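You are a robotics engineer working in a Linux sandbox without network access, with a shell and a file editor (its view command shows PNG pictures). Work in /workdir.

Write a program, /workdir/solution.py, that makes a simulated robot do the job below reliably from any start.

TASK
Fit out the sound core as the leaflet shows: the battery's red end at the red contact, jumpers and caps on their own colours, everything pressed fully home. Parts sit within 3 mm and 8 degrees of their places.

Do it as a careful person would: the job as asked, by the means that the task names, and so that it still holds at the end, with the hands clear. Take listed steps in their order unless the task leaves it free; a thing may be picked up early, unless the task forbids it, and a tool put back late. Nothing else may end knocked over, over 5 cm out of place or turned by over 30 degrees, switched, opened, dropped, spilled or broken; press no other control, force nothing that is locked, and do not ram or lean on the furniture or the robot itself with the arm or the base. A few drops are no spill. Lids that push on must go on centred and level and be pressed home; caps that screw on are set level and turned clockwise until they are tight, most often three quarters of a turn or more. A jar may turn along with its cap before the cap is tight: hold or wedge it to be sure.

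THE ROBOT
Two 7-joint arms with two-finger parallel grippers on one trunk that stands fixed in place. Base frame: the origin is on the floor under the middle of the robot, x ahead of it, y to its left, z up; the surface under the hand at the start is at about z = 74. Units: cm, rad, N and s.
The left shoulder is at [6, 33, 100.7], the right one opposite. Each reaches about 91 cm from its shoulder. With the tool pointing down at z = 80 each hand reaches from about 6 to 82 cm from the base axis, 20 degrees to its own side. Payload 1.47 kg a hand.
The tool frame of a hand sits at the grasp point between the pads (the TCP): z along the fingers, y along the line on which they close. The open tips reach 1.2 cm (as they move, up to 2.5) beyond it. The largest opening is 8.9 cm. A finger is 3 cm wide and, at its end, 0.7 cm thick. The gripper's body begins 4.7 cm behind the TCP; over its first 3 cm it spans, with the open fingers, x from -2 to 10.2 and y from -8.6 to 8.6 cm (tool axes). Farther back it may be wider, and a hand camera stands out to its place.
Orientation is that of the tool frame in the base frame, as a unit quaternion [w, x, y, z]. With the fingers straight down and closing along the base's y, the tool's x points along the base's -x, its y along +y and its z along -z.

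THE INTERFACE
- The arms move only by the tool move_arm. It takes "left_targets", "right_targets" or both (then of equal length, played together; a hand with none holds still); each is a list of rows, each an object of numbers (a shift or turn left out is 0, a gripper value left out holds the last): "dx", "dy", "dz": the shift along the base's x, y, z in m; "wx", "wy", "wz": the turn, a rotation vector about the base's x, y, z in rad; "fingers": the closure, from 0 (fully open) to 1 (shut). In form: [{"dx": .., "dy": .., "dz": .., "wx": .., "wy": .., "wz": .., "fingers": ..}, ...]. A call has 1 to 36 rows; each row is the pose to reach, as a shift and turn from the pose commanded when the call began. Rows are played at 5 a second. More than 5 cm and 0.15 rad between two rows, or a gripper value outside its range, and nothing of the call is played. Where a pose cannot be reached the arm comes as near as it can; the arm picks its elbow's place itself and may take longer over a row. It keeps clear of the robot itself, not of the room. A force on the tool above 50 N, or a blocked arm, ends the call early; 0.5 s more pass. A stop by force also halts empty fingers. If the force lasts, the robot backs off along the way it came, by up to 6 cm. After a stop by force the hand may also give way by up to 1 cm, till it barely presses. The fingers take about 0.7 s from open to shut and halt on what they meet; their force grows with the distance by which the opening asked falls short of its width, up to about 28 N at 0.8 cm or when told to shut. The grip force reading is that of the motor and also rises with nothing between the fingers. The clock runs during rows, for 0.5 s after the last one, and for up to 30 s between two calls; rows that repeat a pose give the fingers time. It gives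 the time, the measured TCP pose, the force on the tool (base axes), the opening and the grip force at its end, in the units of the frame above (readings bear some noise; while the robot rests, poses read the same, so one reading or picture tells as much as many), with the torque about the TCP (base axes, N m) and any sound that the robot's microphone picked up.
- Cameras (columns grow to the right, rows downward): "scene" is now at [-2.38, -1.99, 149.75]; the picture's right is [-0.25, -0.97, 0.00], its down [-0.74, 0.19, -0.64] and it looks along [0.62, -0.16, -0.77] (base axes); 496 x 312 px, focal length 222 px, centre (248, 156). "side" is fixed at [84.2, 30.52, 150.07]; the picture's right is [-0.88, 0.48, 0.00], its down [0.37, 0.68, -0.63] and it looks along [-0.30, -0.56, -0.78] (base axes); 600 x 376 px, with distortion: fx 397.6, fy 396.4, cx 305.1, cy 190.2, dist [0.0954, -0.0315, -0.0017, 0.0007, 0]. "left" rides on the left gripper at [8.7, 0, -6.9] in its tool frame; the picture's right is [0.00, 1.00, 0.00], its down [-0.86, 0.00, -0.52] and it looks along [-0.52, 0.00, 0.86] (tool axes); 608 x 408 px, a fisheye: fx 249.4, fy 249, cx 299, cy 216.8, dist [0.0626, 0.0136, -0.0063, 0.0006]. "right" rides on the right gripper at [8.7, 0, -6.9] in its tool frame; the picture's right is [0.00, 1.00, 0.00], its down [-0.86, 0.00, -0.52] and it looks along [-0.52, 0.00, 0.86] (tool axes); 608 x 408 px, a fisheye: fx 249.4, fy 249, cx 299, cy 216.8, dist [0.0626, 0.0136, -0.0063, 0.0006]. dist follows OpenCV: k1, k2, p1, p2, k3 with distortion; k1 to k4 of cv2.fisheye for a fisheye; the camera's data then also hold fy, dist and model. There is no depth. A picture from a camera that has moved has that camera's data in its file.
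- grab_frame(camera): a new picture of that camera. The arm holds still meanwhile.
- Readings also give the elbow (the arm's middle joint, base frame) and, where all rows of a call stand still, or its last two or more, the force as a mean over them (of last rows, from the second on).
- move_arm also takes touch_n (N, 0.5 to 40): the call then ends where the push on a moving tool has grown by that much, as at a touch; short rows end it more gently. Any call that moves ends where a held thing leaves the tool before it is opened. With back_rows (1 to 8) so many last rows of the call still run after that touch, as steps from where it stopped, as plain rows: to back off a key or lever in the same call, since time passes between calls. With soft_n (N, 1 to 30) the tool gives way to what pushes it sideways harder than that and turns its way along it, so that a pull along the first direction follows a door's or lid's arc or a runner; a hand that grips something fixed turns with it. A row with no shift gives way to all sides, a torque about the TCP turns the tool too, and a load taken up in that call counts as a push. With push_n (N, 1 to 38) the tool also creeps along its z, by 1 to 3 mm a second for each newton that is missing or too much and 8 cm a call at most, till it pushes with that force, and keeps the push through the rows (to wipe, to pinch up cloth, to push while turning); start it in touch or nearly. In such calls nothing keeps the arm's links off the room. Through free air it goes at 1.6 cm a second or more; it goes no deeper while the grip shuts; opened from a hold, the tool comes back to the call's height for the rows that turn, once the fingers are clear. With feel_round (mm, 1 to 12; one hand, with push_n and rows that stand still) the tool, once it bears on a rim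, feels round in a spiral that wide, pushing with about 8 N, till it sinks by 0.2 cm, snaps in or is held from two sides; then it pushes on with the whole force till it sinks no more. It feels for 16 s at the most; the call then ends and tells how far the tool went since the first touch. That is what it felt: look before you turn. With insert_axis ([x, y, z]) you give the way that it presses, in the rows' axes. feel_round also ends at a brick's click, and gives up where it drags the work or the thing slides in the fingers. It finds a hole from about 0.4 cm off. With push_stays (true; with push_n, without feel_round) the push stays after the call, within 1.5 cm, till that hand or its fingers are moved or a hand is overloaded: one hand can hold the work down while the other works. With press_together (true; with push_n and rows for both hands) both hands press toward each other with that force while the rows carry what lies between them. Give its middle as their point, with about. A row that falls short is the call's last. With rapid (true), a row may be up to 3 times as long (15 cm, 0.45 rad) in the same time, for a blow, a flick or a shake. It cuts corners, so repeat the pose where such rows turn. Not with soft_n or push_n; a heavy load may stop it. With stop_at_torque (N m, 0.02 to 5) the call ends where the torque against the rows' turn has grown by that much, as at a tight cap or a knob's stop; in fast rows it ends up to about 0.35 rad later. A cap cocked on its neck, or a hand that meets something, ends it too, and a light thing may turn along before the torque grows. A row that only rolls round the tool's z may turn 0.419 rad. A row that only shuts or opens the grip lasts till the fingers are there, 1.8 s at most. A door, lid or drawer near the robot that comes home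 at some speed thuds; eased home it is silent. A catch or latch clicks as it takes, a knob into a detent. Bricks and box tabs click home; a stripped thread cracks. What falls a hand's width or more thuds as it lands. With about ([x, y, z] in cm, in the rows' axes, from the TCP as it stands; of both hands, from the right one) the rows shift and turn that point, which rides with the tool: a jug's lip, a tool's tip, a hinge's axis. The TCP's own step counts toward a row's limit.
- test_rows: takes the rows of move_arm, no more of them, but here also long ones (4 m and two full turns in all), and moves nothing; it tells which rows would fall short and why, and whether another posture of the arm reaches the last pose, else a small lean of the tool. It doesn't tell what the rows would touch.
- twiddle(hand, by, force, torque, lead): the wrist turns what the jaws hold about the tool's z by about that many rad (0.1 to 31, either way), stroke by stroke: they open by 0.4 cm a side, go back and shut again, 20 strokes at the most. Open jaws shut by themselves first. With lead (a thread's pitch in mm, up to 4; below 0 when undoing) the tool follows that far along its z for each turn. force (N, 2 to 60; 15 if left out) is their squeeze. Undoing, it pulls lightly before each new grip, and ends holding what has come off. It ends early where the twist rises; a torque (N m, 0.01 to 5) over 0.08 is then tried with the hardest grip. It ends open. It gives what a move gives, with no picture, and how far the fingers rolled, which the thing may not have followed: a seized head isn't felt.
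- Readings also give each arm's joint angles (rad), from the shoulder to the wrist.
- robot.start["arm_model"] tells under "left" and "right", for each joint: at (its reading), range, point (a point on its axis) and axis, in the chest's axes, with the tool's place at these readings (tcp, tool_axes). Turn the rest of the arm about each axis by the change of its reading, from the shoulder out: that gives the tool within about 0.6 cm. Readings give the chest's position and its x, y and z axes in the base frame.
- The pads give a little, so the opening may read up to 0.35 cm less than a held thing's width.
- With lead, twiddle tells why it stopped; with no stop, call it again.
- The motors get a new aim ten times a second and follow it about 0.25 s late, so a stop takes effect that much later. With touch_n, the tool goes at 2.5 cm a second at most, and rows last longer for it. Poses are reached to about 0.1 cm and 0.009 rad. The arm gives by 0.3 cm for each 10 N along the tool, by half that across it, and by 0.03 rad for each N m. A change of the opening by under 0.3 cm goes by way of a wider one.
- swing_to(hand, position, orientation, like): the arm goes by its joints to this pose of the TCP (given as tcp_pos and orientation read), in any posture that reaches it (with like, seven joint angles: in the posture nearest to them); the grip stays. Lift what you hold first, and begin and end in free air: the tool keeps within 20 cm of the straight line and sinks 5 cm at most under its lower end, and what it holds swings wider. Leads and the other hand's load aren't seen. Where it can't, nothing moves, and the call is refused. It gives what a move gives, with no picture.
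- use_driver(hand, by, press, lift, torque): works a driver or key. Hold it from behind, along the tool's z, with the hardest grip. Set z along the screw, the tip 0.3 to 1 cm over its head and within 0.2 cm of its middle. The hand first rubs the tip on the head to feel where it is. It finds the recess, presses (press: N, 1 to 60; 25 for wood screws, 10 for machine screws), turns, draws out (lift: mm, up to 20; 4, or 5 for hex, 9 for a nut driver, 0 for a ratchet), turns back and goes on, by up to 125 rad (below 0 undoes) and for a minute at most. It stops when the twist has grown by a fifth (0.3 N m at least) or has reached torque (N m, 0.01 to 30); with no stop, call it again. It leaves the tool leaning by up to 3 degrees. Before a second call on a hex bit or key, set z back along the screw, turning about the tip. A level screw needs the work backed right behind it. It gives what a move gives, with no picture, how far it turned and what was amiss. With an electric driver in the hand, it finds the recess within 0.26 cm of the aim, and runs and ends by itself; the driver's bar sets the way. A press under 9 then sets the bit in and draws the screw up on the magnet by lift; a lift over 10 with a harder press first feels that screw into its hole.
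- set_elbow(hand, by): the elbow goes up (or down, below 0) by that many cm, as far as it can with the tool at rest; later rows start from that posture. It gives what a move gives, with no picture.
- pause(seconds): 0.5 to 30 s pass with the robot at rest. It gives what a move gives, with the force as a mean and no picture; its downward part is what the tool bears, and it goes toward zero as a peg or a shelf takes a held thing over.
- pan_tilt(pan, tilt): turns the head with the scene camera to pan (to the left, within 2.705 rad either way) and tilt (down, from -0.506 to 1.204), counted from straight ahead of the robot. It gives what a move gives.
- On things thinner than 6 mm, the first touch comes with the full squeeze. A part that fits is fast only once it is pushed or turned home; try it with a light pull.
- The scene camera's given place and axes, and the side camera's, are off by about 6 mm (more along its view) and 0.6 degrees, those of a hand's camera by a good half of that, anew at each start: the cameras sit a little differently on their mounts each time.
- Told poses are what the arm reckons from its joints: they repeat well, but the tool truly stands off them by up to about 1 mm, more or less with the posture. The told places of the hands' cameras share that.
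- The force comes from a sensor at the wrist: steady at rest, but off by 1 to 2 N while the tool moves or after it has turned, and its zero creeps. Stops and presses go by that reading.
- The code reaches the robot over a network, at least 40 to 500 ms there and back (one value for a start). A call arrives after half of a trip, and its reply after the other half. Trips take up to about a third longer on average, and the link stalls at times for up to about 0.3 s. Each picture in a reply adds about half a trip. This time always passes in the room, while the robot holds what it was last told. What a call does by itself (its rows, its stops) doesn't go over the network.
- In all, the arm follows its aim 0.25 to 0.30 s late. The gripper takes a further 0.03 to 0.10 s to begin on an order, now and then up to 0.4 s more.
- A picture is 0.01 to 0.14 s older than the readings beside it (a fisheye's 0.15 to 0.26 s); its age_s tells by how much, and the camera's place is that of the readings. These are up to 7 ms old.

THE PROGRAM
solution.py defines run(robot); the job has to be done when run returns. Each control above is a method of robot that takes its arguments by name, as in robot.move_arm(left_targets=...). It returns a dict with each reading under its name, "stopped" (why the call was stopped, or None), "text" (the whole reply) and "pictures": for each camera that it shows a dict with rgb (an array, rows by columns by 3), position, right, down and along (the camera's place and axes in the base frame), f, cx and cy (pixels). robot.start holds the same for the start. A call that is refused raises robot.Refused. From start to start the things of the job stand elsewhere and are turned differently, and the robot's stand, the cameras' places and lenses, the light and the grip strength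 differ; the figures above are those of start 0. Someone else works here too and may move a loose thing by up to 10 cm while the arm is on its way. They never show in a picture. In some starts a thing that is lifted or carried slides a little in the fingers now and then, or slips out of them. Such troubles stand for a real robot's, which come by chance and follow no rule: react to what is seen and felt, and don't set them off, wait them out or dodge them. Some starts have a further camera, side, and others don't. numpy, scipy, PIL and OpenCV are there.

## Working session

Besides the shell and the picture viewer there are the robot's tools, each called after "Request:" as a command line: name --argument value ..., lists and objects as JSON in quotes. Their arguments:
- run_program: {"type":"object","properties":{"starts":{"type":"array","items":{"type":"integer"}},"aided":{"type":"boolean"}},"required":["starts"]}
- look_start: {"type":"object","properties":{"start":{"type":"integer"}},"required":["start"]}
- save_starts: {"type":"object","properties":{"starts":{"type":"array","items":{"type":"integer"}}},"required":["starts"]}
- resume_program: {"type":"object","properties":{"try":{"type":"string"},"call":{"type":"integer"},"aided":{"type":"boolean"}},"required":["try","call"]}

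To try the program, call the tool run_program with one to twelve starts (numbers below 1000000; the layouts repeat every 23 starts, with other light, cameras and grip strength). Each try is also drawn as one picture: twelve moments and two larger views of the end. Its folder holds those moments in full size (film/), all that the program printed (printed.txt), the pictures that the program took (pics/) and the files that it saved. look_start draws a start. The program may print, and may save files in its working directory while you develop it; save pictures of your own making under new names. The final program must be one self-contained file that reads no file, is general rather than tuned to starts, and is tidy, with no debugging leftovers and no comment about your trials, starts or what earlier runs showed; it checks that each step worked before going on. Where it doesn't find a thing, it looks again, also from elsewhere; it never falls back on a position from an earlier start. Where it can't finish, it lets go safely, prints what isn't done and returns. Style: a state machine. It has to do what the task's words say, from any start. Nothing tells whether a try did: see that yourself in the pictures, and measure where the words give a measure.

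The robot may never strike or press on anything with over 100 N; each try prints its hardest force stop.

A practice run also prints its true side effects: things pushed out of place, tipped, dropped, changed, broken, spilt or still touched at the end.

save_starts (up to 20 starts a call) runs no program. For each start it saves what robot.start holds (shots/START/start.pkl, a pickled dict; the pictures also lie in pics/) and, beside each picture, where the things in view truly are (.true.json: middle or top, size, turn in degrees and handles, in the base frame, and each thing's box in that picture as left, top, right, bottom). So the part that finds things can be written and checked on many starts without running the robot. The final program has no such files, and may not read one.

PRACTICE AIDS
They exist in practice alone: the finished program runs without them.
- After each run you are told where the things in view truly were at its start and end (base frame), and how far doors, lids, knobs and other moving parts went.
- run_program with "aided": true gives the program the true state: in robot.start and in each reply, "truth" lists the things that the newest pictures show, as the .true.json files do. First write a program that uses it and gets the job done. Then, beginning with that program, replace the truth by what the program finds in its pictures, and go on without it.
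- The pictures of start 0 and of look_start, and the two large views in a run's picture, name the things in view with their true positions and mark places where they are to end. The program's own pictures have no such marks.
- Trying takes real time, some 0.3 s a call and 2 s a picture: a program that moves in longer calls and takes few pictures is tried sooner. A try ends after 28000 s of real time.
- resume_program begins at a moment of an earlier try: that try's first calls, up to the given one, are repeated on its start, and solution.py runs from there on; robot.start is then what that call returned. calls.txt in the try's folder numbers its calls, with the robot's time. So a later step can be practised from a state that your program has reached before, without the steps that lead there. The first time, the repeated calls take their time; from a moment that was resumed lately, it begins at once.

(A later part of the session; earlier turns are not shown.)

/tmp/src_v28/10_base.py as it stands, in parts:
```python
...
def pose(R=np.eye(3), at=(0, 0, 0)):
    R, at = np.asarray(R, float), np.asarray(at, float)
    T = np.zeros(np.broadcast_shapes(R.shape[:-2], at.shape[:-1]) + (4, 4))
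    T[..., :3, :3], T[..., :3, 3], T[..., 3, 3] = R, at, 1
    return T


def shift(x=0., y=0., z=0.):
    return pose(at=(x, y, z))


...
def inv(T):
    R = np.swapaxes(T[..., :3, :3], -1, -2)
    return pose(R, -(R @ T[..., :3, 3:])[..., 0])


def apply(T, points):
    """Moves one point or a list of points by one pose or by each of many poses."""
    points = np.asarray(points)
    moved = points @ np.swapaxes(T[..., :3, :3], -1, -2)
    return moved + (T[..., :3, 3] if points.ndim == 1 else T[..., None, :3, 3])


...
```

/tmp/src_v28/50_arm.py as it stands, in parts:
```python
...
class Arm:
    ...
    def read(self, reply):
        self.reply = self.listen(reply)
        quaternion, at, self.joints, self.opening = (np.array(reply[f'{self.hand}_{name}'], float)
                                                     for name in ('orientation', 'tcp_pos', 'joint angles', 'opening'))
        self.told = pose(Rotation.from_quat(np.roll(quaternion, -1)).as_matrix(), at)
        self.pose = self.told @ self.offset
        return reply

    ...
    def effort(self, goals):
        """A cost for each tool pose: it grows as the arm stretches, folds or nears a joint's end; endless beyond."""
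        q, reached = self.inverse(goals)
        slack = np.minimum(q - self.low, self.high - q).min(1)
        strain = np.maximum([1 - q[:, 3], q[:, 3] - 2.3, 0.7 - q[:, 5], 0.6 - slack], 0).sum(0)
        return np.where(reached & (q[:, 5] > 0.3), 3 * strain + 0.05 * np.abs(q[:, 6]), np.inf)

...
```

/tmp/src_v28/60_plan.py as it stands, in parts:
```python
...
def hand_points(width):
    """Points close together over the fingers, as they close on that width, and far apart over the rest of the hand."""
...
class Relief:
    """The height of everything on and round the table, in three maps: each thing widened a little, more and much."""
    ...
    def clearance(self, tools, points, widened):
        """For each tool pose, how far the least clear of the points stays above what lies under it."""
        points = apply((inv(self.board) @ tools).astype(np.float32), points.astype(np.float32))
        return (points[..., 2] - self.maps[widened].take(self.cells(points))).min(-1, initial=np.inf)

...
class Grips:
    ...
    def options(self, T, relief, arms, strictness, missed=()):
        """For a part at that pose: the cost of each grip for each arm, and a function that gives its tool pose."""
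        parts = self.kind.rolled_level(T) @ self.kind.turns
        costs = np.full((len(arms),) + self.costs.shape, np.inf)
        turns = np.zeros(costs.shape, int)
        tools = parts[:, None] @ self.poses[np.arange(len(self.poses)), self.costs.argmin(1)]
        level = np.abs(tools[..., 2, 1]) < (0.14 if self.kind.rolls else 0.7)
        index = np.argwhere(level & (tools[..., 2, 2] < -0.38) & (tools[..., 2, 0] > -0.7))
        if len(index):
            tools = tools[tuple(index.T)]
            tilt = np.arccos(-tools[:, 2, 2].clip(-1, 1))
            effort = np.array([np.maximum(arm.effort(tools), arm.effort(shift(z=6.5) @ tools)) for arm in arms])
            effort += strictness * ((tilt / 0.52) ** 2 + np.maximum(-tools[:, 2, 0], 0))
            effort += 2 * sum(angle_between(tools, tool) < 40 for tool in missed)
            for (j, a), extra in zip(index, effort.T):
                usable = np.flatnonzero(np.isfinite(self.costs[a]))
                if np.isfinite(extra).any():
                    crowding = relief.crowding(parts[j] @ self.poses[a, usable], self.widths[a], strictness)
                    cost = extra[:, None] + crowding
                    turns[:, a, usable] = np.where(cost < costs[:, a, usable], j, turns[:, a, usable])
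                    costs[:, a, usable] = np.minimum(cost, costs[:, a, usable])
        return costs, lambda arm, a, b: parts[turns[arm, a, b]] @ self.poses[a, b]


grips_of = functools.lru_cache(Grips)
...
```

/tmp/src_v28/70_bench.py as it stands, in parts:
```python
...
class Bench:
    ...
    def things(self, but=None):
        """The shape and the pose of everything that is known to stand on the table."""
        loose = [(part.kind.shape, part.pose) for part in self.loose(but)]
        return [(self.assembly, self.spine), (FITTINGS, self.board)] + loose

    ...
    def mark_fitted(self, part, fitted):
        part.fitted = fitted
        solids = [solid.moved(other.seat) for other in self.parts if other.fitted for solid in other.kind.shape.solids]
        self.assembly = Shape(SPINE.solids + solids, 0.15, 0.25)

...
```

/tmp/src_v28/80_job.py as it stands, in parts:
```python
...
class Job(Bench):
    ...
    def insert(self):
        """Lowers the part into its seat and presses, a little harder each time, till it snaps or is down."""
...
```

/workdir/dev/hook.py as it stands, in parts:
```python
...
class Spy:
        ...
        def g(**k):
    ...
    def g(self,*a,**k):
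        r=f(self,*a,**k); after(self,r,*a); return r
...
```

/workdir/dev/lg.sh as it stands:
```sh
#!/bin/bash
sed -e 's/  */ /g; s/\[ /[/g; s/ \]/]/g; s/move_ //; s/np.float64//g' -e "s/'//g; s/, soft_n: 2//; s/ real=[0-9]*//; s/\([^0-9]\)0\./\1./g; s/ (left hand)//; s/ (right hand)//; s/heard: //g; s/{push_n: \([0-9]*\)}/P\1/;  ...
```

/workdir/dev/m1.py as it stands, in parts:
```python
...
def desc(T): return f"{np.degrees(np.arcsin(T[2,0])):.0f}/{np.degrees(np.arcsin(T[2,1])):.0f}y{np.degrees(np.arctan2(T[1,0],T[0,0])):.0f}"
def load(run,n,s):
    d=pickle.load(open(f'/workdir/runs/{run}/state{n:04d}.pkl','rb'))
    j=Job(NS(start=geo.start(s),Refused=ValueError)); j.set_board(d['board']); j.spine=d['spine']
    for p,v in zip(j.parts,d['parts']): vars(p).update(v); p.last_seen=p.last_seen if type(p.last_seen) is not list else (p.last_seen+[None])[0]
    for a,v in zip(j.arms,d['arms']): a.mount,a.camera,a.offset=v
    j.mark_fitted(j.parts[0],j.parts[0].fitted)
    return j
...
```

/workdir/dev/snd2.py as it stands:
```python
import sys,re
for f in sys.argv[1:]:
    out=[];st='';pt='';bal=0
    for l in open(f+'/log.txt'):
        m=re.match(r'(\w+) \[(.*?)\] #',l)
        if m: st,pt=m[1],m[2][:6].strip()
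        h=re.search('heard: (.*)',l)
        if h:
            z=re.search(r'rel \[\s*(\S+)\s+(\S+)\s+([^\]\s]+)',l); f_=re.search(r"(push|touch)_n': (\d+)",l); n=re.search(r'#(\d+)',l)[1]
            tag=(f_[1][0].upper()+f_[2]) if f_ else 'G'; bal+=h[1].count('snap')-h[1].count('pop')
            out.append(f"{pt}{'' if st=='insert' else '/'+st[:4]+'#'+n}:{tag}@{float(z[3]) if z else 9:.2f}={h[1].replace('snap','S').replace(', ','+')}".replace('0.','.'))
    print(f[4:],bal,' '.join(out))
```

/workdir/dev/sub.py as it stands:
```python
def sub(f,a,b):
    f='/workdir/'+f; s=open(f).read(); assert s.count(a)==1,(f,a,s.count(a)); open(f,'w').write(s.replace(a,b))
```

Request:
run_program --starts '[23,26,27,30,31,33,34,35,36,38,41,45]' --aided false

```text
start 23: the program ran to its end; ended at 665 s after 334 calls; force stops 0; side effects: none; picture: runs/028_start23/film.png
truly, at the start (base frame, cm): speaker middle [75.2, -5.6, 75.3], turned 176.0 degrees; lens block middle [46.7, -36.6, 75.3], turned 171.0 degrees; copper light module middle [46.9, -14.6, 75.2], turned 40.0 degrees; purple crystal middle [67.4, -32.9, 76.4], turned 143.0 degrees; crystal cage middle [46.1, -51.0, 75.9], turned -4.0 degrees; green battery middle [61.4, 13.0, 76.0], turned 36.0 degrees; battery clip middle [47.2, -3.1, 75.1], turned 143.0 degrees; battery clip middle [47.4, 10.2, 74.5], turned -112.0 degrees; sound card middle [51.1, -22.2, 76.0], turned 131.0 degrees; red jumper middle [66.6, 3.9, 76.1], turned -84.0 degrees; white jumper middle [65.8, 1.1, 76.1], turned -95.0 degrees; cutoff pin middle [69.7, -42.4, 76.1], turned -91.0 degrees; switch block middle [47.4, -43.0, 75.8], turned 50.0 degrees; orange button cap middle [42.7, -32.6, 74.6], turned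 133.0 degrees; blue button cap middle [63.0, -34.2, 75.7], turned -141.0 degrees; core spine middle [60.8, -15.2, 76.2], turned -90.0 degrees
truly, at the end (base frame, cm): speaker middle [60.9, -1.4, 77.0], turned 91.0 degrees; lens block middle [60.9, -29.3, 77.0], turned -90.0 degrees; copper light module middle [60.9, -27.1, 76.9], turned 90.0 degrees; purple crystal middle [60.9, -23.8, 77.0], turned -152.0 degrees; crystal cage middle [60.9, -23.8, 77.7], turned 90.0 degrees; green battery middle [60.9, -6.0, 76.6], turned -89.0 degrees; battery clip middle [60.8, -4.1, 76.8], turned 90.0 degrees; battery clip middle [60.9, -7.9, 76.8], turned -91.0 degrees; sound card middle [60.9, -12.6, 76.7], turned -90.0 degrees; red jumper middle [60.9, -11.2, 78.0], turned -90.0 degrees; white jumper middle [60.9, -14.0, 78.0], turned -90.0 degrees; cutoff pin middle [60.9, -16.4, 77.2], turned 120.0 degrees; switch block middle [60.9, -19.8, 76.9], turned -90.0 degrees; orange button cap middle [60.9, -18.7, 77.9], turned 119.0 degrees; blue button cap middle [60.9, -20.9, 77.9], turned -50.0 degrees

start 26: the program ran to its end; ended at 855 s after 389 calls; force stops 0; side effects: none; picture: runs/028_start26/film.png
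truly, at the start (base frame, cm): speaker middle [50.2, 43.3, 76.4], turned 34.0 degrees; lens block middle [45.7, -14.8, 75.3], turned -19.0 degrees; copper light module middle [46.5, -0.5, 75.0], turned 170.0 degrees; purple crystal middle [57.4, -28.8, 75.3], turned 4.0 degrees; crystal cage middle [54.0, -22.0, 77.0], turned -38.0 degrees; green battery middle [44.9, 37.5, 74.9], turned -166.0 degrees; battery clip middle [75.3, 32.6, 75.1], turned -10.0 degrees; battery clip middle [47.1, 2.1, 75.4], turned 117.0 degrees; sound card middle [74.1, 38.9, 75.7], turned 19.0 degrees; red jumper middle [60.5, 36.3, 76.1], turned -14.0 degrees; white jumper middle [60.5, 32.4, 76.1], turned 155.0 degrees; cutoff pin middle [65.8, -20.7, 76.1], turned 25.0 degrees; switch block middle [62.8, -25.7, 75.8], turned -90.0 degrees; orange button cap middle [56.4, -8.5, 75.7], turned -164.0 degrees; blue button cap middle [40.2, -18.1, 74.6], turned 53.0 degrees; core spine middle [60.8, 9.8, 76.2], turned -90.0 degrees
truly, at the end (base frame, cm): speaker middle [60.8, 23.6, 77.0], turned -89.0 degrees; lens block middle [60.9, -4.3, 77.0], turned -90.0 degrees; copper light module middle [60.9, -2.1, 76.9], turned 90.0 degrees; purple crystal middle [60.9, 1.2, 77.0], turned 93.0 degrees; crystal cage middle [60.9, 1.2, 77.7], turned 30.0 degrees; green battery middle [60.9, 19.0, 76.6], turned -89.0 degrees; battery clip middle [60.9, 17.1, 76.8], turned -90.0 degrees; battery clip middle [60.8, 20.9, 76.8], turned -90.0 degrees; sound card middle [60.9, 12.4, 76.7], turned -90.0 degrees; red jumper middle [60.9, 13.8, 78.0], turned -90.0 degrees; white jumper middle [60.9, 11.0, 78.0], turned 90.0 degrees; cutoff pin middle [60.9, 8.6, 77.2], turned 99.0 degrees;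 switch block middle [60.9, 5.2, 76.9], turned -89.0 degrees; orange button cap middle [60.9, 6.3, 77.9], turned -105.0 degrees; blue button cap middle [60.9, 4.1, 77.9], turned 22.0 degrees
Mishap: the fingers did not get hold of the battery.

start 27: the program ran to its end; ended at 1027 s after 403 calls; force stops 0; side effects: none; picture: runs/028_start27/film.png
truly, at the start (base frame, cm): speaker middle [52.4, 5.7, 76.4], turned -72.0 degrees; lens block middle [66.9, -37.7, 75.3], turned -172.0 degrees; copper light module middle [50.1, -27.9, 76.3], turned -104.0 degrees; purple crystal middle [62.8, -26.5, 76.4], turned -15.0 degrees; crystal cage middle [45.2, -20.8, 75.4], turned -88.0 degrees; green battery middle [48.5, 9.6, 75.9], turned -174.0 degrees; battery clip middle [72.5, 37.9, 75.1], turned 95.0 degrees; battery clip middle [54.6, 33.2, 76.2], turned 112.0 degrees; sound card middle [75.0, 17.1, 75.4], turned 110.0 degrees; red jumper middle [72.7, 10.6, 76.1], turned -20.0 degrees; white jumper middle [74.8, 8.0, 74.6], turned 55.0 degrees; cutoff pin middle [53.7, -15.6, 76.1], turned 171.0 degrees; switch block middle [74.7, -1.6, 75.6], turned -70.0 degrees; orange button cap middle [55.7, -24.5, 75.7], turned 61.0 degrees; blue button cap middle [65.9, -32.6, 75.7], turned 110.0 degrees; core spine middle [60.8, -0.2, 76.2], turned -90.0 degrees
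truly, at the end (base frame, cm): speaker middle [60.9, 13.6, 77.0], turned -90.0 degrees; lens block middle [60.9, -14.3, 77.0], turned -90.0 degrees; copper light module middle [60.9, -12.1, 76.9], turned -90.0 degrees; purple crystal middle [60.9, -8.7, 77.0], turned 90.0 degrees; crystal cage middle [60.9, -8.8, 77.7], turned -149.0 degrees; green battery middle [60.9, 9.0, 76.7], turned -90.0 degrees; battery clip middle [60.9, 7.1, 76.8], turned 90.0 degrees; battery clip middle [60.9, 10.9, 76.8], turned 90.0 degrees; sound card middle [60.9, 2.4, 76.7], turned -90.0 degrees; red jumper middle [60.9, 3.8, 78.0], turned -90.0 degrees; white jumper middle [60.9, 1.0, 78.0], turned 90.0 degrees; cutoff pin middle [60.9, -1.4, 77.1], turned 170.0 degrees; switch block middle [60.9, -4.8, 76.9], turned -90.0 degrees; orange button cap middle [60.9, -3.7, 77.9], turned 136.0 degrees; blue button cap middle [60.9, -5.9, 77.9], turned -161.0 degrees
Mishap: the left hand was stopped or fell short on its way.

start 30: the program ran to its end; ended at 635 s after 334 calls; force stops 0; side effects: none; picture: runs/028_start30/film.png
truly, at the start (base frame, cm): speaker middle [65.9, 27.6, 75.3], turned 104.0 degrees; lens block middle [54.3, -48.5, 75.3], turned -168.0 degrees; copper light module middle [60.6, -46.7, 75.2], turned -175.0 degrees; purple crystal middle [65.0, -27.2, 76.4], turned 43.0 degrees; crystal cage middle [73.5, -45.8, 75.9], turned -157.0 degrees; green battery middle [46.8, 8.8, 74.9], turned 75.0 degrees; battery clip middle [68.8, 16.0, 76.2], turned 70.0 degrees; battery clip middle [63.8, 8.5, 76.2], turned -141.0 degrees; sound card middle [61.0, -36.2, 76.0], turned 0.0 degrees; red jumper middle [70.4, 4.7, 76.1],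 turned 77.0 degrees; white jumper middle [72.4, -6.6, 76.1], turned -148.0 degrees; cutoff pin middle [75.1, -30.3, 75.0], turned 148.0 degrees; switch block middle [45.3, -2.7, 75.1], turned 120.0 degrees; orange button cap middle [56.8, -29.1, 75.7], turned -80.0 degrees; blue button cap middle [48.9, -39.2, 75.7], turned -11.0 degrees; core spine middle [60.8, -10.2, 76.2], turned -90.0 degrees
truly, at the end (base frame, cm): speaker middle [60.8, 3.6, 77.0], turned 90.0 degrees; lens block middle [60.9, -24.3, 77.0], turned -90.0 degrees; copper light module middle [60.9, -22.1, 76.9], turned -90.0 degrees; purple crystal middle [60.9, -18.7, 77.0], turned 150.0 degrees; crystal cage middle [60.9, -18.8, 77.7], turned -90.0 degrees; green battery middle [60.8, -1.0, 76.6], turned -89.0 degrees; battery clip middle [60.8, -2.9, 76.8], turned -90.0 degrees; battery clip middle [60.8, 0.9, 76.8], turned 90.0 degrees; sound card middle [60.9, -7.6, 76.7], turned -90.0 degrees; red jumper middle [60.9, -6.2, 78.0], turned 90.0 degrees; white jumper middle [60.9, -9.0, 78.0], turned -90.0 degrees; cutoff pin middle [60.9, -11.4, 77.1], turned 104.0 degrees; switch block middle [60.9, -14.8, 76.9], turned -90.0 degrees; orange button cap middle [60.9, -13.7, 77.9], turned 10.0 degrees; blue button cap middle [60.9, -15.9, 77.9], turned 93.0 degrees

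start 31: the program ran to its end; ended at 668 s after 329 calls; force stops 0; side effects: none; picture: runs/028_start31/film.png
truly, at the start (base frame, cm): speaker middle [65.6, 24.1, 75.3], turned 100.0 degrees; lens block middle [55.4, -34.1, 76.4], turned 91.0 degrees; copper light module middle [72.1, -22.7, 76.3], turned -170.0 degrees; purple crystal middle [61.7, -32.5, 76.4], turned 2.0 degrees; crystal cage middle [72.6, -45.6, 77.0], turned -93.0 degrees; green battery middle [45.5, 10.4, 74.9], turned -147.0 degrees; battery clip middle [50.3, -1.6, 76.2], turned -19.0 degrees; battery clip middle [60.3, 11.1, 76.2], turned 136.0 degrees; sound card middle [66.8, -12.3, 76.0], turned -104.0 degrees; red jumper middle [68.7, 8.3, 76.1], turned 169.0 degrees; white jumper middle [68.3, -5.4, 76.1], turned -74.0 degrees; cutoff pin middle [71.8, 7.4, 76.1], turned 122.0 degrees; switch block middle [74.1, 2.4, 75.8], turned -137.0 degrees; orange button cap middle [51.1, -33.3, 75.7], turned -9.0 degrees; blue button cap middle [45.6, -42.1, 74.6], turned 150.0 degrees; core spine middle [60.8, -15.2, 76.2], turned -90.0 degrees
truly, at the end (base frame, cm): speaker middle [60.8, -1.5, 77.0], turned 90.0 degrees; lens block middle [60.9, -29.4, 77.0], turned -90.0 degrees; copper light module middle [60.9, -27.2, 76.9], turned -89.0 degrees; purple crystal middle [60.9, -23.8, 77.0], turned 32.0 degrees; crystal cage middle [60.9, -23.9, 77.7], turned -30.0 degrees; green battery middle [60.8, -6.1, 76.6], turned -89.0 degrees; battery clip middle [60.8, -4.2, 76.8], turned -90.0 degrees; battery clip middle [60.8, -8.0, 76.8], turned 90.0 degrees; sound card middle [60.8, -12.7, 76.7], turned -90.0 degrees; red jumper middle [60.8, -11.3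, 78.0], turned 90.0 degrees; white jumper middle [60.9, -14.1, 78.0], turned -89.0 degrees; cutoff pin middle [60.9, -16.5, 77.1], turned 16.0 degrees; switch block middle [60.9, -19.9, 76.9], turned -90.0 degrees; orange button cap middle [60.9, -18.8, 77.9], turned 83.0 degrees; blue button cap middle [60.9, -21.0, 77.9], turned -58.0 degrees

start 33: the program ran to its end; ended at 773 s after 348 calls; force stops 0; side effects: none; picture: runs/028_start33/film.png
truly, at the start (base frame, cm): speaker middle [65.3, 32.0, 76.4], turned -136.0 degrees; lens block middle [62.6, -18.4, 76.4], turned -134.0 degrees; copper light module middle [54.1, 8.0, 76.3], turned 151.0 degrees; purple crystal middle [50.9, -39.1, 75.3], turned 151.0 degrees; crystal cage middle [59.1, -23.0, 77.0], turned 80.0 degrees; green battery middle [54.3, 19.6, 76.0], turned 71.0 degrees; battery clip middle [69.7, 6.1, 76.2], turned -41.0 degrees; battery clip middle [47.6, 26.2, 75.4], turned -47.0 degrees; sound card middle [71.2, 23.9, 76.0], turned -161.0 degrees; red jumper middle [73.9, 32.4, 75.0], turned -96.0 degrees; white jumper middle [64.6, 15.5, 76.1], turned 17.0 degrees; cutoff pin middle [71.9, 1.1, 76.1], turned -137.0 degrees; switch block middle [70.6, -38.5, 75.1], turned 134.0 degrees; orange button cap middle [53.4, -10.1, 75.7], turned 41.0 degrees; blue button cap middle [54.9, -27.1, 75.7], turned -24.0 degrees; core spine middle [60.8, -0.2, 76.2], turned -90.0 degrees
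truly, at the end (base frame, cm): speaker middle [60.8, 13.6, 77.0], turned 90.0 degrees; lens block middle [60.9, -14.4, 77.0], turned -91.0 degrees; copper light module middle [60.9, -12.1, 76.9], turned -90.0 degrees; crystal cage middle [60.9, -8.8, 77.7], turned 150.0 degrees; green battery middle [60.8, 9.0, 76.6], turned -89.0 degrees; battery clip middle [60.8, 7.1, 76.8], turned -90.0 degrees; battery clip middle [60.8, 10.9, 76.8], turned 90.0 degrees; sound card middle [60.9, 2.4, 76.7], turned -90.0 degrees; red jumper middle [60.9, 3.8, 78.0], turned -90.0 degrees; white jumper middle [60.9, 1.0, 78.0], turned -90.0 degrees; cutoff pin middle [60.9, -1.4, 77.1], turned 177.0 degrees; switch block middle [60.9, -4.8, 76.9], turned -90.0 degrees; orange button cap middle [60.9, -3.7, 77.9], turned -8.0 degrees; blue button cap middle [60.9, -5.9, 77.9], turned 52.0 degrees

start 34: the program ran to its end; ended at 1611 s after 609 calls; force stops 0; side effects: none; picture: runs/028_start34/film.png
truly, at the start (base frame, cm): speaker middle [71.9, -3.8, 76.4], turned -98.0 degrees; lens block middle [71.3, -42.5, 76.4], turned 2.0 degrees; copper light module middle [53.9, -18.3, 76.3], turned 8.0 degrees; purple crystal middle [43.6, -25.4, 75.3], turned 7.0 degrees; crystal cage middle [75.8, -13.9, 75.4], turned 90.0 degrees; green battery middle [60.7, 18.3, 76.0], turned 154.0 degrees; battery clip middle [50.7, -11.6, 76.2], turned -28.0 degrees; battery clip middle [49.2, 25.8, 75.4], turned 48.0 degrees; sound card middle [75.9, 15.0, 74.9], turned -149.0 degrees; red jumper middle [72.5, 21.6, 76.1], turned 17.0 degrees; white jumper middle [75.1, 6.0, 74.6], turned 116.0 degrees; cutoff pin middle [76.2, -40.0, 75.0], turned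 -17.0 degrees; switch block middle [57.3, 9.7, 76.2], turned -170.0 degrees; orange button cap middle [58.6, -27.9, 75.7], turned -81.0 degrees; blue button cap middle [66.1, -40.5, 75.7], turned -106.0 degrees; core spine middle [60.8, -10.2, 76.2], turned -90.0 degrees
truly, at the end (base frame, cm): speaker middle [60.8, 3.6, 77.0], turned -90.0 degrees; lens block middle [60.9, -24.3, 77.0], turned 90.0 degrees; copper light module middle [60.9, -22.1, 76.9], turned 90.0 degrees; purple crystal middle [61.0, -18.8, 77.0], turned 91.0 degrees; crystal cage middle [75.8, -13.9, 75.4], turned 90.0 degrees; green battery middle [60.8, -1.0, 76.6], turned -90.0 degrees; battery clip middle [60.8, -2.9, 76.8], turned -90.0 degrees; battery clip middle [60.8, 0.9, 76.8], turned -90.0 degrees; sound card middle [60.9, -7.6, 76.7], turned -90.0 degrees; red jumper middle [60.9, -6.2, 78.0], turned 90.0 degrees; white jumper middle [60.9, -9.0, 78.0], turned -90.0 degrees; cutoff pin middle [60.9, -11.4, 77.0], turned -138.0 degrees; switch block middle [60.9, -14.8, 76.9], turned -90.0 degrees; orange button cap middle [60.9, -13.7, 77.9], turned -51.0 degrees; blue button cap middle [60.9, -15.9, 77.9], turned -16.0 degrees
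Not done: the cage is not fitted.

start 35: the program ran to its end; ended at 868 s after 401 calls; force stops 0; side effects: none; picture: runs/028_start35/film.png
truly, at the start (base frame, cm): speaker middle [51.0, 1.0, 76.4], turned -163.0 degrees; lens block middle [55.8, 3.0, 76.4], turned 58.0 degrees; copper light module middle [55.2, -20.6, 76.3], turned 129.0 degrees; purple crystal middle [49.0, -7.2, 76.4], turned -72.0 degrees; crystal cage middle [59.8, -20.1, 77.0], turned -17.0 degrees; green battery middle [47.2, 18.6, 74.9], turned -89.0 degrees; battery clip middle [55.4, 9.5, 76.2], turned -125.0 degrees; battery clip middle [51.9, 20.1, 76.2], turned -59.0 degrees; sound card middle [56.7, 34.9, 75.7], turned -59.0 degrees; red jumper middle [66.5, 18.4, 76.1], turned -132.0 degrees; white jumper middle [72.4, 11.4, 76.1], turned 47.0 degrees; cutoff pin middle [72.2, -14.6, 76.1], turned -33.0 degrees; switch block middle [70.6, -19.4, 76.2], turned -108.0 degrees; orange button cap middle [34.6, -17.7, 74.6], turned -150.0 degrees; blue button cap middle [60.8, -39.7, 74.6], turned 20.0 degrees; core spine middle [60.8, -0.2, 76.2], turned -90.0 degrees
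truly, at the end (base frame, cm): speaker middle [60.8, 13.6, 77.0], turned 91.0 degrees; lens block middle [61.0, -14.3, 77.0], turned 91.0 degrees; copper light module middle [61.0, -12.0, 76.9], turned -89.0 degrees; purple crystal middle [60.9, -8.8, 77.0], turned -94.0 degrees; crystal cage middle [60.9, -8.8, 77.7], turned 30.0 degrees; green battery middle [60.8, 9.0, 76.6], turned -89.0 degrees; battery clip middle [60.8, 10.9, 76.8], turned 90.0 degrees; battery clip middle [60.8, 7.1, 76.8], turned -90.0 degrees; sound card middle [60.8, 2.4, 76.7], turned -90.0 degrees; red jumper middle [60.8, 3.8, 78.0], turned -90.0 degrees; white jumper middle [60.9, 1.0, 78.0], turned -89.0 degrees; cutoff pin middle [60.9, -1.4, 77.1], turned -178.0 degrees; switch block middle [60.9, -4.8, 76.9], turned -90.0 degrees; orange button cap middle [60.9, -3.7, 77.9], turned -153.0 degrees; blue button cap middle [60.9, -5.9, 77.9], turned 111.0 degrees

start 36: the program ran to its end; ended at 728 s after 359 calls; force stops 0; side effects: none; picture: runs/028_start36/film.png
truly, at the start (base frame, cm): speaker middle [75.0, -0.6, 74.6], turned 91.0 degrees; lens block middle [48.9, -41.3, 76.4], turned -27.0 degrees; copper light module middle [49.7, -51.8, 75.0], turned -135.0 degrees; purple crystal middle [72.1, -8.8, 76.4], turned 171.0 degrees; crystal cage middle [72.0, -52.5, 75.9], turned 90.0 degrees; green battery middle [45.1, 8.0, 74.9], turned 155.0 degrees; battery clip middle [61.8, 22.5, 75.1], turned 92.0 degrees; battery clip middle [45.6, -19.3, 75.1], turned 132.0 degrees; sound card middle [73.4, -28.4, 75.9], turned -13.0 degrees; red jumper middle [68.8, 4.5, 76.1], turned -126.0 degrees; white jumper middle [67.6, -7.5, 76.1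], turned 47.0 degrees; cutoff pin middle [70.3, 11.1, 76.1], turned 171.0 degrees; switch block middle [72.5, -17.7, 76.2], turned 32.0 degrees; orange button cap middle [41.7, -33.3, 74.6], turned 119.0 degrees; blue button cap middle [54.6, -52.1, 74.6], turned -70.0 degrees; core spine middle [60.8, -15.2, 76.2], turned -90.0 degrees
truly, at the end (base frame, cm): speaker middle [60.8, -1.4, 77.0], turned -90.0 degrees; lens block middle [61.0, -29.4, 77.0], turned 90.0 degrees; copper light module middle [61.0, -27.2, 76.9], turned 90.0 degrees; purple crystal middle [61.0, -23.8, 77.0], turned -148.0 degrees; crystal cage middle [60.9, -23.8, 77.7], turned -148.0 degrees; green battery middle [60.8, -6.0, 76.6], turned -90.0 degrees; battery clip middle [60.8, -4.1, 76.8], turned 90.0 degrees; battery clip middle [60.8, -7.9, 76.8], turned 90.0 degrees; sound card middle [60.8, -12.6, 76.7], turned -90.0 degrees; red jumper middle [60.8, -11.2, 78.0], turned -89.0 degrees; white jumper middle [60.8, -14.0, 78.0], turned 90.0 degrees; cutoff pin middle [60.9, -16.4, 77.1], turned 51.0 degrees; switch block middle [60.9, -19.8, 76.9], turned -90.0 degrees; orange button cap middle [60.9, -18.7, 77.9], turned 104.0 degrees; blue button cap middle [60.9, -20.9, 77.9], turned 35.0 degrees

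start 38: the program ran to its end; ended at 1265 s after 556 calls; force stops 0; side effects: none; picture: runs/028_start38/film.png
truly, at the start (base frame, cm): speaker middle [55.5, -2.6, 76.4], turned -29.0 degrees; lens block middle [61.2, -10.1, 76.4], turned 149.0 degrees; copper light module middle [56.0, -19.9, 76.3], turned -106.0 degrees; purple crystal middle [62.1, -26.7, 76.4], turned -123.0 degrees; crystal cage middle [80.7, -14.6, 75.4], turned -89.0 degrees; green battery middle [50.4, 28.6, 74.9], turned -142.0 degrees; battery clip middle [50.1, -1.0, 75.1], turned -143.0 degrees; battery clip middle [65.6, 13.1, 76.2], turned -86.0 degrees; sound card middle [75.9, 31.2, 75.5], turned 99.0 degrees; red jumper middle [70.7, 21.8, 76.1], turned -128.0 degrees; white jumper middle [70.4, 14.2, 76.1], turned -95.0 degrees; cutoff pin middle [54.7, 2.4, 76.1], turned 147.0 degrees; switch block middle [79.2, -6.9, 75.6], turned 90.0 degrees; orange button cap middle [51.8, -32.7, 74.6], turned 126.0 degrees; blue button cap middle [64.7, -34.3, 75.7], turned 23.0 degrees; folded green t-shirt middle [50.9, 90.5, 77.1], turned -89.0 degrees
truly, at the end (base frame, cm): speaker middle [65.9, 8.7, 77.0], turned -90.0 degrees; lens block middle [65.9, -19.3, 77.0], turned -90.0 degrees; copper light module middle [65.9, -17.1, 76.9], turned -90.0 degrees; purple crystal middle [65.9, -13.8, 77.0], turned -30.0 degrees; crystal cage middle [80.7, -14.6, 75.4], turned -89.0 degrees; green battery middle [65.9, 4.1, 76.6], turned -90.0 degrees; battery clip middle [65.9, 2.2, 76.8], turned 90.0 degrees; battery clip middle [65.9, 6.0, 76.8], turned -90.0 degrees; sound card middle [65.9, -2.5, 76.7], turned -90.0 degrees; red jumper middle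 [65.9, -1.1, 78.0], turned -90.0 degrees; white jumper middle [65.9, -3.9, 78.0], turned -90.0 degrees; cutoff pin middle [65.9, -6.3, 77.1], turned 164.0 degrees; switch block middle [65.9, -9.7, 76.9], turned -90.0 degrees; orange button cap middle [65.9, -8.6, 77.9], turned -146.0 degrees; blue button cap middle [65.9, -10.8, 77.9], turned 113.0 degrees
Not done: the cage is not fitted.

start 41: the program ran to its end; ended at 942 s after 438 calls; force stops 0; side effects: none; picture: runs/028_start41/film.png
truly, at the start (base frame, cm): speaker middle [75.3, -15.6, 76.4], turned 108.0 degrees; lens block middle [76.4, -36.9, 76.4], turned 38.0 degrees; copper light module middle [49.1, -36.6, 75.2], turned 149.0 degrees; purple crystal middle [60.5, -52.6, 75.3], turned 62.0 degrees; crystal cage middle [49.4, -24.4, 75.9], turned 11.0 degrees; green battery middle [44.9, 9.0, 74.9], turned -74.0 degrees; battery clip middle [55.2, 17.7, 76.2], turned -64.0 degrees; battery clip middle [79.3, 10.4, 75.3], turned 77.0 degrees; sound card middle [56.6, -2.6, 76.0], turned -3.0 degrees; red jumper middle [76.2, 4.5, 76.1], turned -72.0 degrees; white jumper middle [80.6, -0.3, 75.0], turned -21.0 degrees; cutoff pin middle [72.7, -36.6, 76.1], turned -96.0 degrees; switch block middle [52.1, -44.4, 75.5], turned 97.0 degrees; orange button cap middle [57.2, -28.8, 75.7], turned -85.0 degrees; blue button cap middle [69.8, -40.5, 75.7], turned -134.0 degrees; core spine middle [65.8, -15.2, 76.2], turned -90.0 degrees
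truly, at the end (base frame, cm): speaker middle [65.9, -1.4, 77.0], turned 91.0 degrees; lens block middle [65.9, -29.3, 77.0], turned 89.0 degrees; copper light module middle [65.9, -27.1, 76.9], turned -90.0 degrees; purple crystal middle [65.9, -23.7, 77.0], turned 149.0 degrees; crystal cage middle [65.9, -23.8, 77.7], turned 91.0 degrees; green battery middle [65.9, -6.0, 76.7], turned -89.0 degrees; battery clip middle [65.9, -4.1, 76.8], turned -90.0 degrees; battery clip middle [65.9, -7.9, 76.8], turned -90.0 degrees; sound card middle [65.9, -12.6, 76.7], turned -90.0 degrees; red jumper middle [65.9, -11.2, 78.0], turned -90.0 degrees; white jumper middle [65.9, -14.0, 78.0], turned -89.0 degrees; cutoff pin middle [65.9, -16.4, 77.0], turned -81.0 degrees; switch block middle [65.9, -19.8, 76.9], turned -90.0 degrees; orange button cap middle [65.9, -18.7, 77.9], turned 7.0 degrees; blue button cap middle [65.9, -20.9, 77.9], turned -42.0 degrees
Mishap: the left hand was stopped or fell short on its way.
Mishap: the right hand was stopped or fell short on its way.

start 45: the program ran to its end; ended at 590 s after 302 calls; force stops 0; side effects: none; picture: runs/028_start45/film.png
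truly, at the start (base frame, cm): speaker middle [70.3, -0.9, 76.4], turned 94.0 degrees; lens block middle [69.8, -36.5, 76.4], turned 102.0 degrees; copper light module middle [53.2, -35.7, 76.3], turned 12.0 degrees; purple crystal middle [49.2, -23.2, 76.4], turned 86.0 degrees; crystal cage middle [53.6, -22.3, 77.0], turned -53.0 degrees; green battery middle [50.3, 11.7, 76.0], turned 160.0 degrees; battery clip middle [67.9, 2.4, 76.2], turned -114.0 degrees; battery clip middle [46.9, 4.0, 75.1], turned -103.0 degrees; sound card middle [46.1, -10.5, 74.9], turned -135.0 degrees; red jumper middle [57.0, -0.3, 76.1], turned -63.0 degrees; white jumper middle [62.5, -2.0, 76.1], turned 42.0 degrees; cutoff pin middle [61.9, -52.6, 76.1], turned 75.0 degrees; switch block middle [75.7, -51.6, 75.1], turned -109.0 degrees; orange button cap middle [41.5, -47.0, 74.6], turned 29.0 degrees; blue button cap middle [51.0, -48.7, 75.7], turned 100.0 degrees; core spine middle [60.8, -20.2, 76.2], turned -90.0 degrees
truly, at the end (base frame, cm): speaker middle [60.7, -6.5, 77.0], turned 91.0 degrees; lens block middle [61.0, -34.4, 77.0], turned -90.0 degrees; copper light module middle [61.0, -32.2, 76.9], turned 90.0 degrees; purple crystal middle [60.9, -28.8, 77.0], turned 154.0 degrees; crystal cage middle [60.9, -28.9, 77.7], turned 31.0 degrees; green battery middle [60.7, -11.1, 76.7], turned -90.0 degrees; battery clip middle [60.7, -9.2, 76.8], turned -90.0 degrees; battery clip middle [60.7, -13.0, 76.8], turned -89.0 degrees; sound card middle [60.8, -17.7, 76.7], turned -90.0 degrees; red jumper middle [60.8, -16.3, 78.0], turned -89.0 degrees; white jumper middle [60.8, -19.1, 78.0], turned 90.0 degrees; cutoff pin middle [60.8, -21.5, 77.0], turned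 77.0 degrees; switch block middle [60.9, -24.9, 76.9], turned -90.0 degrees; orange button cap middle [60.9, -23.8, 77.9], turned 133.0 degrees; blue button cap middle [60.9, -26.0, 77.9], turned -153.0 degrees
```

```bash
cd /workdir/runs; for s in 34 38; do echo == $s; bash ../dev/lg.sh 028_start$s/log.txt | grep -v swing | awk '/\[cage\]/{f=1} f' | cut -c1-130 | head -42; done; python ../dev/snd2.py 028_start*
```

```text
== 34
plan [cage] #364 t=891
search [cage] #364 t=891
 q [.63] missing []
plan [cage] #370 t=933
nudge [cage] #370 t=933
search [cage] #370 t=933
 q [.62] missing []
plan [cage] #422 t=1052
nudge [cage] #422 t=1052
search [cage] #422 t=1052
 q [.65] missing []
plan [cage] #430 t=1101
nudge [cage] #430 t=1101
search [cage] #430 t=1101
 q [.62] missing []
plan [cage] #482 t=1220
nudge [cage] #482 t=1220
search [cage] #482 t=1220
 q [.65] missing []
plan [cage] #490 t=1271
nudge [cage] #490 t=1271
search [cage] #490 t=1271
 q [.62] missing []
plan [cage] #542 t=1391
nudge [cage] #542 t=1391
search [cage] #542 t=1391
 q [.63] missing []
plan [cage] #551 t=1444
nudge [cage] #551 t=1444
search [cage] #551 t=1444
 q [.63] missing []
plan [cage] #608 t=1577
nudge [cage] #608 t=1577
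search [cage] #608 t=1577
 q [] missing [cage]
finish [cage] #608 t=1577
END 609 cpu=572
== 38
plan [cage] #310 t=632
search [cage] #310 t=632
 q [.64] missing []
plan [cage] #316 t=672
nudge [cage] #316 t=672
search [cage] #316 t=672
 q [.66] missing []
plan [cage] #370 t=778
nudge [cage] #370 t=778
search [cage] #370 t=778
 q [.65] missing []
plan [cage] #376 t=816
nudge [cage] #376 t=816
search [cage] #376 t=816
 q [.66] missing []
plan [cage] #433 t=929
nudge [cage] #433 t=929
search [cage] #433 t=929
 q [.67] missing []
plan [cage] #439 t=968
nudge [cage] #439 t=968
search [cage] #439 t=968
 q [.67] missing []
plan [cage] #494 t=1080
nudge [cage] #494 t=1080
search [cage] #494 t=1080
 q [.66] missing []
plan [cage] #500 t=1118
nudge [cage] #500 t=1118
search [cage] #500 t=1118
 q [.66] missing []
plan [cage] #555 t=1231
nudge [cage] #555 t=1231
search [cage] #555 t=1231
 q [] missing [cage]
finish [cage] #555 t=1231
END 556 cpu=546
start23 11 batter:P13@-.11=S clip:T3@-.00=S clip:T3@.08=S sound:T3@.09=S switch:P5@-.05=S red ju:T3@.05=S white:T3@.12=S cutoff:P9@.16=S orange:P11@-.02=S blue c:P11@.02=S cage:P5@-.03=S
start26 11 batter:P13@-.06=S clip:T3@.02=S clip:P5@-.04=S sound:T3@.01=S switch:P5@-.13=S red ju:T3@-.01=S white:T3@.00=S cutoff:P9@.10=S orange:P11@.08=S blue c:P11@-.06=S+pop blue c/rela#293:P4@-.04=S cage:P5@-.06=S
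start27 11 batter:P11@.11=S clip:T3@.04=S clip:P5@-.10=S sound:P5@.01=S switch:P5@-.08=S red ju:T3@.04=S white:T3@.07=S cutoff:P9@-.01=S orange:P9@.01=S+pop orange/rela#284:P4@-.04=S blue c:P11@.05=S cage:T3@.01=S
start30 11 batter:P13@-.14=S clip:T3@.05=S clip:T3@.05=S sound:T3@.11=S switch:P5@-.07=S red ju:T3@-.02=S white:T3@.05=S cutoff:P9@.09=S orange:P9@-.01=S+pop orange/rela#240:P4@-.07=S blue c:P9@.04=S cage:P5@-.08=S
start31 11 batter:P13@-.15=S clip:T3@-.01=S clip:T3@-.01=S sound:T3@.04=S switch:T3@-.08=S red ju:T3@.01=S white:T3@.15=S cutoff:P9@.12=S orange:P9@.04=S blue c:P11@-.05=S+pop blue c/rela#251:P4@-.05=S cage:T3@-.05=S
start33 11 batter:P13@-.13=S clip:T3@.03=S clip:T3@.03=S sound:T3@.07=S switch:P5@-.05=S red ju:T3@-.02=S white:T3@.04=S cutoff:P9@.09=S orange:P11@-.01=S blue c:P11@-.06=S cage:T3@-.05=S
start34 10 batter:P13@-.03=S clip:T3@.04=S clip:P5@-.03=S sound:T3@.10=S switch:T3@.02=S red ju:T3@-.00=S white:T3@.12=S cutoff:P9@-.05=S orange:P11@.06=S blue c:P11@.04=S
start35 11 batter:P13@-.01=S clip:T3@.13=S clip:T3@.10=S sound:T3@.02=S switch:T3@.03=S red ju:T3@.08=S white:T3@.12=S cutoff:P9@.06=S orange:P11@-.02=S blue c:P11@.00=S+pop blue c/rela#260:P4@-.06=S cage:P5@-.07=S
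start36 11 batter:P13@-.05=S clip:T3@.01=S clip:T3@.05=S sound:T3@.09=S switch:P5@-.07=S red ju:T3@.04=S white:T3@.14=S cutoff:P11@.00=S orange:P11@.03=S blue c:P11@.07=S cage:T3@.04=S
start38 10 batter:P13@.00=S clip:T3@.03=S clip:T3@.01=S sound:T3@.07=S switch:P5@-.06=S red ju:T3@.05=S white:T3@.05=S cutoff:P9@.11=S orange:P11@.03=S+pop orange/rela#234:P4@-.04=S blue c:P11@-.02=S+pop blue c/rela#259:G@-.14=S
start41 11 batter:P11@.09=S clip:P5@-.05=S clip:P5@-.03=S sound:P5@.06=S switch:T3@-.00=S red ju:T3@.00=S white:P5@-.10=S cutoff:P11@-.05=S orange:P11@.07=S blue c:P11@.04=S cage:T3@.04=S
start45 11 batter:P11@.06=S clip:T3@.05=S clip:P5@.01=S sound:T3@.15=S switch:T3@-.02=S red ju:T3@.05=S white:T3@.12=S cutoff:P11@.04=S orange:P9@.10=S blue c:P9@.06=S cage:T3@.02=S
```

```bash
cd /workdir/dev; export OMP_NUM_THREADS=1 OPENBLAS_NUM_THREADS=1; cat > c1.py <<'EOF'
from m1 import *
for run,n,s in (('028_start34',364,11),('028_start38',310,15)):
    j=load(run,n,s); p=j.parts[14]; k=p.kind; g=grips_of(k)
    print(apply(inv(j.board),p.middle),desc(p.pose),p.pose[:3,2])
    relief=Relief(j.board,j.things(p))
    c,f=g.options(p.pose,relief,j.arms,.5); c=c+g.costs
    print('finite',[(a,g.widths[a],c[:,a].min().round(1)) for a in range(len(g.widths)) if np.isfinite(c[:,a]).any()])
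    print('own',sorted(set(g.widths)),[g.costs[a].min().round(1) for a in range(96,len(g.widths))])
    for a in (96,100):
      for b in [g.costs[a].argmin()]:
        tools=(p.pose@k.turns)[:,None]@g.poses[a:a+4,b]
        for T in tools.reshape(-1,4,4):
            if T[2,2]<-.38:
                fi,bo=hand_points(g.widths[a])
                print(a,desc(T),[arm.effort(np.array([T,shift(z=6.5)@T])).round(1) for arm in j.arms],relief.clearance(T[None],fi,0).round(2),relief.clearance(T[None],bo,2).round(2))
EOF
python c1.py
```

```text
Traceback (most recent call last):
  File "/workdir/dev/c1.py", line 4, in <module>
    print(apply(inv(j.board),p.middle),desc(p.pose),p.pose[:3,2])
                             ^^^^^^^^
  File "/workdir/src/70_bench.py", line 40, in middle
    return apply(self.pose, self.kind.shape.middle)
  File "/workdir/src/10_base.py", line 58, in apply
    moved = points @ np.swapaxes(T[..., :3, :3], -1, -2)
                                 ~^^^^^^^^^^^^^
TypeError: 'NoneType' object is not subscriptable
```

```bash
cd /workdir/dev; export OMP_NUM_THREADS=1 OPENBLAS_NUM_THREADS=1; sed -i "s/364,11/370,11/; s/310,15/316,15/" c1.py; ls ../runs/028_start34/state03[67]* ; python c1.py 2>&1 | cut -c1-200
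```

```text
../runs/028_start34/state0364.pkl
../runs/028_start34/state0370.pkl
Traceback (most recent call last):
  File "/workdir/dev/c1.py", line 4, in <module>
    print(apply(inv(j.board),p.middle),desc(p.pose),p.pose[:3,2])
                             ^^^^^^^^
  File "/workdir/src/70_bench.py", line 40, in middle
    return apply(self.pose, self.kind.shape.middle)
  File "/workdir/src/10_base.py", line 58, in apply
    moved = points @ np.swapaxes(T[..., :3, :3], -1, -2)
                                 ~^^^^^^^^^^^^^
TypeError: 'NoneType' object is not subscriptable
```

```bash
cd /workdir/dev; export OMP_NUM_THREADS=1 OPENBLAS_NUM_THREADS=1; ls ../runs/028_start34/state03[45]* ../runs/028_start38/state0[23][09]*; python - <<'EOF'
import re
s=open('c1.py').read()
s=s.replace("j=load(run,n,s);","n=max(int(f[-8:-4]) for f in glob.glob(f'../runs/{run}/state*') if int(f[-8:-4])<n-8); j=load(run,n,s); j.mark_fitted(j.parts[13],True);")
open('c1.py','w').write(s)
EOF
python c1.py 2>&1 | cut -c1-200
```

```text
../runs/028_start34/state0349.pkl
../runs/028_start38/state0293.pkl
[ 3.684 15.073  0.195] -71/-19y-92 [ 1.    -0.005 -0.008]
finite [(29, np.float64(2.8), np.float64(4.8)), (33, np.float64(2.8), np.float64(4.0)), (37, np.float64(2.8), np.float64(5.1)), (65, np.float64(2.8), np.float64(4.8))]
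own [np.float64(2.8), np.float64(3.88)] [np.float64(1.0), np.float64(1.0), np.float64(1.0), np.float64(1.0), np.float64(1.0), np.float64(1.0), np.float64(1.0), np.float64(1.0)]
96 -64/-0y91 [array([inf, inf]), array([inf, inf])] [-1.77] [-9.05]
96 -49/-0y90 [array([inf, inf]), array([inf, inf])] [-1.87] [-7.8]
96 -34/-0y90 [array([inf, inf]), array([inf, inf])] [-1.82] [-6.72]
96 -19/-0y90 [array([inf, inf]), array([inf, inf])] [-1.64] [-5.86]
96 -4/-0y90 [array([inf, inf]), array([inf, inf])] [-1.32] [-5.31]
96 11/-0y90 [array([inf, inf]), array([0.8, 1. ])] [-1.5] [-5.55]
96 26/-0y89 [array([inf, inf]), array([0.5, 0.5])] [-1.74] [-6.26]
96 41/-0y89 [array([inf, inf]), array([0.5, 0.3])] [-1.86] [-7.24]
96 56/-0y89 [array([inf, inf]), array([0.7, 0.4])] [-1.83] [-8.42]
100 64/0y-89 [array([inf, inf]), array([inf, inf])] [-1.77] [-9.05]
100 49/0y-90 [array([inf, inf]), array([inf, inf])] [-1.87] [-7.8]
100 34/0y-90 [array([inf, inf]), array([inf, inf])] [-1.82] [-6.72]
100 19/0y-90 [array([inf, inf]), array([inf, inf])] [-1.64] [-5.86]
100 4/0y-90 [array([inf, inf]), array([inf, inf])] [-1.32] [-5.31]
100 -11/0y-90 [array([inf, inf]), array([0.8, 1. ])] [-1.5] [-5.55]
100 -26/0y-91 [array([inf, inf]), array([0.4, 0.5])] [-1.74] [-6.26]
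100 -41/0y-91 [array([inf, inf]), array([0.4, 0.3])] [-1.86] [-7.24]
100 -56/0y-91 [array([inf, inf]), array([0.7, 0.4])] [-1.83] [-8.42]
[ 9.372 14.896  0.215] -77/-13y-90 [ 1.     0.008 -0.001]
finite [(29, np.float64(2.8), np.float64(4.0)), (33, np.float64(2.8), np.float64(4.0))]
own [np.float64(2.8), np.float64(3.88)] [np.float64(1.0), np.float64(1.0), np.float64(1.0), np.float64(1.0), np.float64(1.0), np.float64(1.0), np.float64(1.0), np.float64(1.0)]
96 -58/-0y91 [array([inf, inf]), array([inf, inf])] [-1.83] [-8.05]
96 -43/-0y90 [array([inf, inf]), array([inf, inf])] [-1.87] [-6.86]
96 -28/-0y90 [array([inf, inf]), array([inf, inf])] [-1.76] [-5.86]
96 -13/-0y90 [array([inf, inf]), array([inf, inf])] [-1.52] [-5.12]
96 2/-0y90 [array([inf, inf]), array([inf, inf])] [-1.29] [-4.8]
96 17/-0y90 [array([inf, inf]), array([inf, inf])] [-1.61] [-5.33]
96 32/-0y90 [array([inf, inf]), array([inf, inf])] [-1.81] [-6.16]
96 47/-0y90 [array([inf, inf]), array([inf, inf])] [-1.86] [-7.42]
96 62/-0y90 [array([inf, inf]), array([inf, inf])] [-1.78] [-8.66]
100 58/0y-89 [array([inf, inf]), array([inf, inf])] [-1.83] [-8.05]
100 43/0y-90 [array([inf, inf]), array([inf, inf])] [-1.87] [-6.86]
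100 28/0y-90 [array([inf, inf]), array([inf, inf])] [-1.76] [-5.86]
100 13/0y-90 [array([inf, inf]), array([inf, inf])] [-1.52] [-5.12]
100 -2/0y-90 [array([inf, inf]), array([inf, inf])] [-1.29] [-4.8]
100 -17/0y-90 [array([inf, inf]), array([inf, inf])] [-1.61] [-5.33]
100 -32/0y-90 [array([inf, inf]), array([inf, inf])] [-1.81] [-6.16]
100 -47/0y-90 [array([inf, inf]), array([inf, inf])] [-1.86] [-7.42]
100 -62/0y-90 [array([inf, inf]), array([inf, inf])] [-1.78] [-8.66]
```

```bash
cd /workdir; python - <<'EOF'
import sys; sys.path.insert(0,'/workdir/dev')
from sub import sub
sub('src/60_plan.py','''        level = np.abs(tools[..., 2, 1]) < (0.14 if self.kind.rolls else 0.7)
''','''        level = np.abs(tools[..., 2, 1]) < (0.1 if self.kind.round else 0.3 if self.kind.rolls else 0.7)
''')
EOF
cd runs; for s in 26 27 41; do echo == $s; bash ../dev/lg.sh 028_start$s/log.txt | grep -B6 -A7 MISHAP | cut -c1-330; done; grep -c "SHORT\|REFUSED" 028*/log.txt
```

```text
== 26
 #62 seated q.52 h-.03
plan [battery] #62 t=142
 left 1.8 -30/-0y14 > -30/-0y90 True
pick [battery] #62 t=142
 #65 T5 F [.1 . .4] o 2.4 
 #66 G F [.4 .1 .] o .0 
 MISHAP the fingers did not get hold of the battery
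recover [battery] #66 t=152
 #67 G F [.3 . .1] o 2.4 
inspect [battery] #67 t=153
 q [-.28]
search [battery] #73 t=167
 #80 swing {hand: right} F [.7 .2 .] o 8.88 q [.52 .91 .77 1.25 -.42 1.02 -.21] > [.9 .76 .02 1.27 .47 1. -1.] 
 q [.66] missing []
== 27
 #64 swing {hand: left} F [.3 -.3 .3] o 3.2 q [-.35 .52 .87 1.8 -.41 1.08 -1.52] > [.39 .32 .02 1.87 .05 1.03 -2.04] 
 #67 T5 F [-.1 . .] o 2.41 
 #68 G F [. . .2] o 1.77 
 hover q.71 [.04 -.03 .] [. . -.6]
carry [battery] #68 t=174
 #69 G F [-.2 . .1] o .0 STOP stopped in row 5: the held thing left the tool; the commanded pose is now the measured one
 MISHAP the left hand was stopped or fell short on its way
recover [battery] #69 t=176
 #70 G F [.1 -.2 .] o .0 
 #71 G F [.1 . -.1] o 2.41 
search [battery] #71 t=179
 q [.76] missing []
plan [battery] #79 t=196
 left 1.8 -30/0y-3 > -30/-0y90 True
== 41
pick [clip] #101 t=238
 #105 T5 F [-.1 -.2 .1] o 1.56 
 #106 G F [. -.1 .1] o .99 
 hover q.67 [.02 -.02 .] [. . .5]
carry [clip] #106 t=257
 #108 G F [-.3 .6 .] o .0 STOP stopped in row 15: the held thing left the tool; the commanded pose is now the measured one
 MISHAP the left hand was stopped or fell short on its way
recover [clip] #108 t=262
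 #109 G F [-.3 .3 .3] o .0 
 #110 G F [-.4 . .1] o 1.61 
search [clip] #110 t=265
 q [.57] missing []
plan [clip] #119 t=281
 right .99 -30/0y56 > 60/0y-60 False
pick [clip] #119 t=281
 #123 T5 F [. .1 .4] o 1.56 
 #124 G F [-.2 .1 .2] o .99 
 hover q.73 [.01 .03 .] [. . -.3]
carry [clip] #124 t=302
 #127 G F [-.5 .2 2.1] o .0 STOP stopped in row 2: the held thing left the tool; the commanded pose is now the measured one
 MISHAP the right hand was stopped or fell short on its way
recover [clip] #127 t=309
 #128 G F [-.2 -.4 2.7] o .0 
 #129 G F [. -.2 2.5] o 1.61 
search [clip] #129 t=311
 #175 swing {hand: right} F [-.2 -.7 1.1] o 8.89 q [-.52 .36 -.04 1.87 .15 .77 -.67] > [-.94 -.23 -.04 2.58 .22 .7 -1.14] 
 q [.54, .62, .68, .6, .69, .67, .63, .6, .64, .79, .78, .49, .6] missing []
plan [clip] #183 t=396
028_start23/log.txt:0
028_start26/log.txt:0
028_start27/log.txt:0
028_start30/log.txt:0
028_start31/log.txt:0
028_start33/log.txt:0
028_start34/log.txt:0
028_start35/log.txt:0
028_start36/log.txt:0
028_start38/log.txt:0
028_start41/log.txt:0
028_start45/log.txt:0
```

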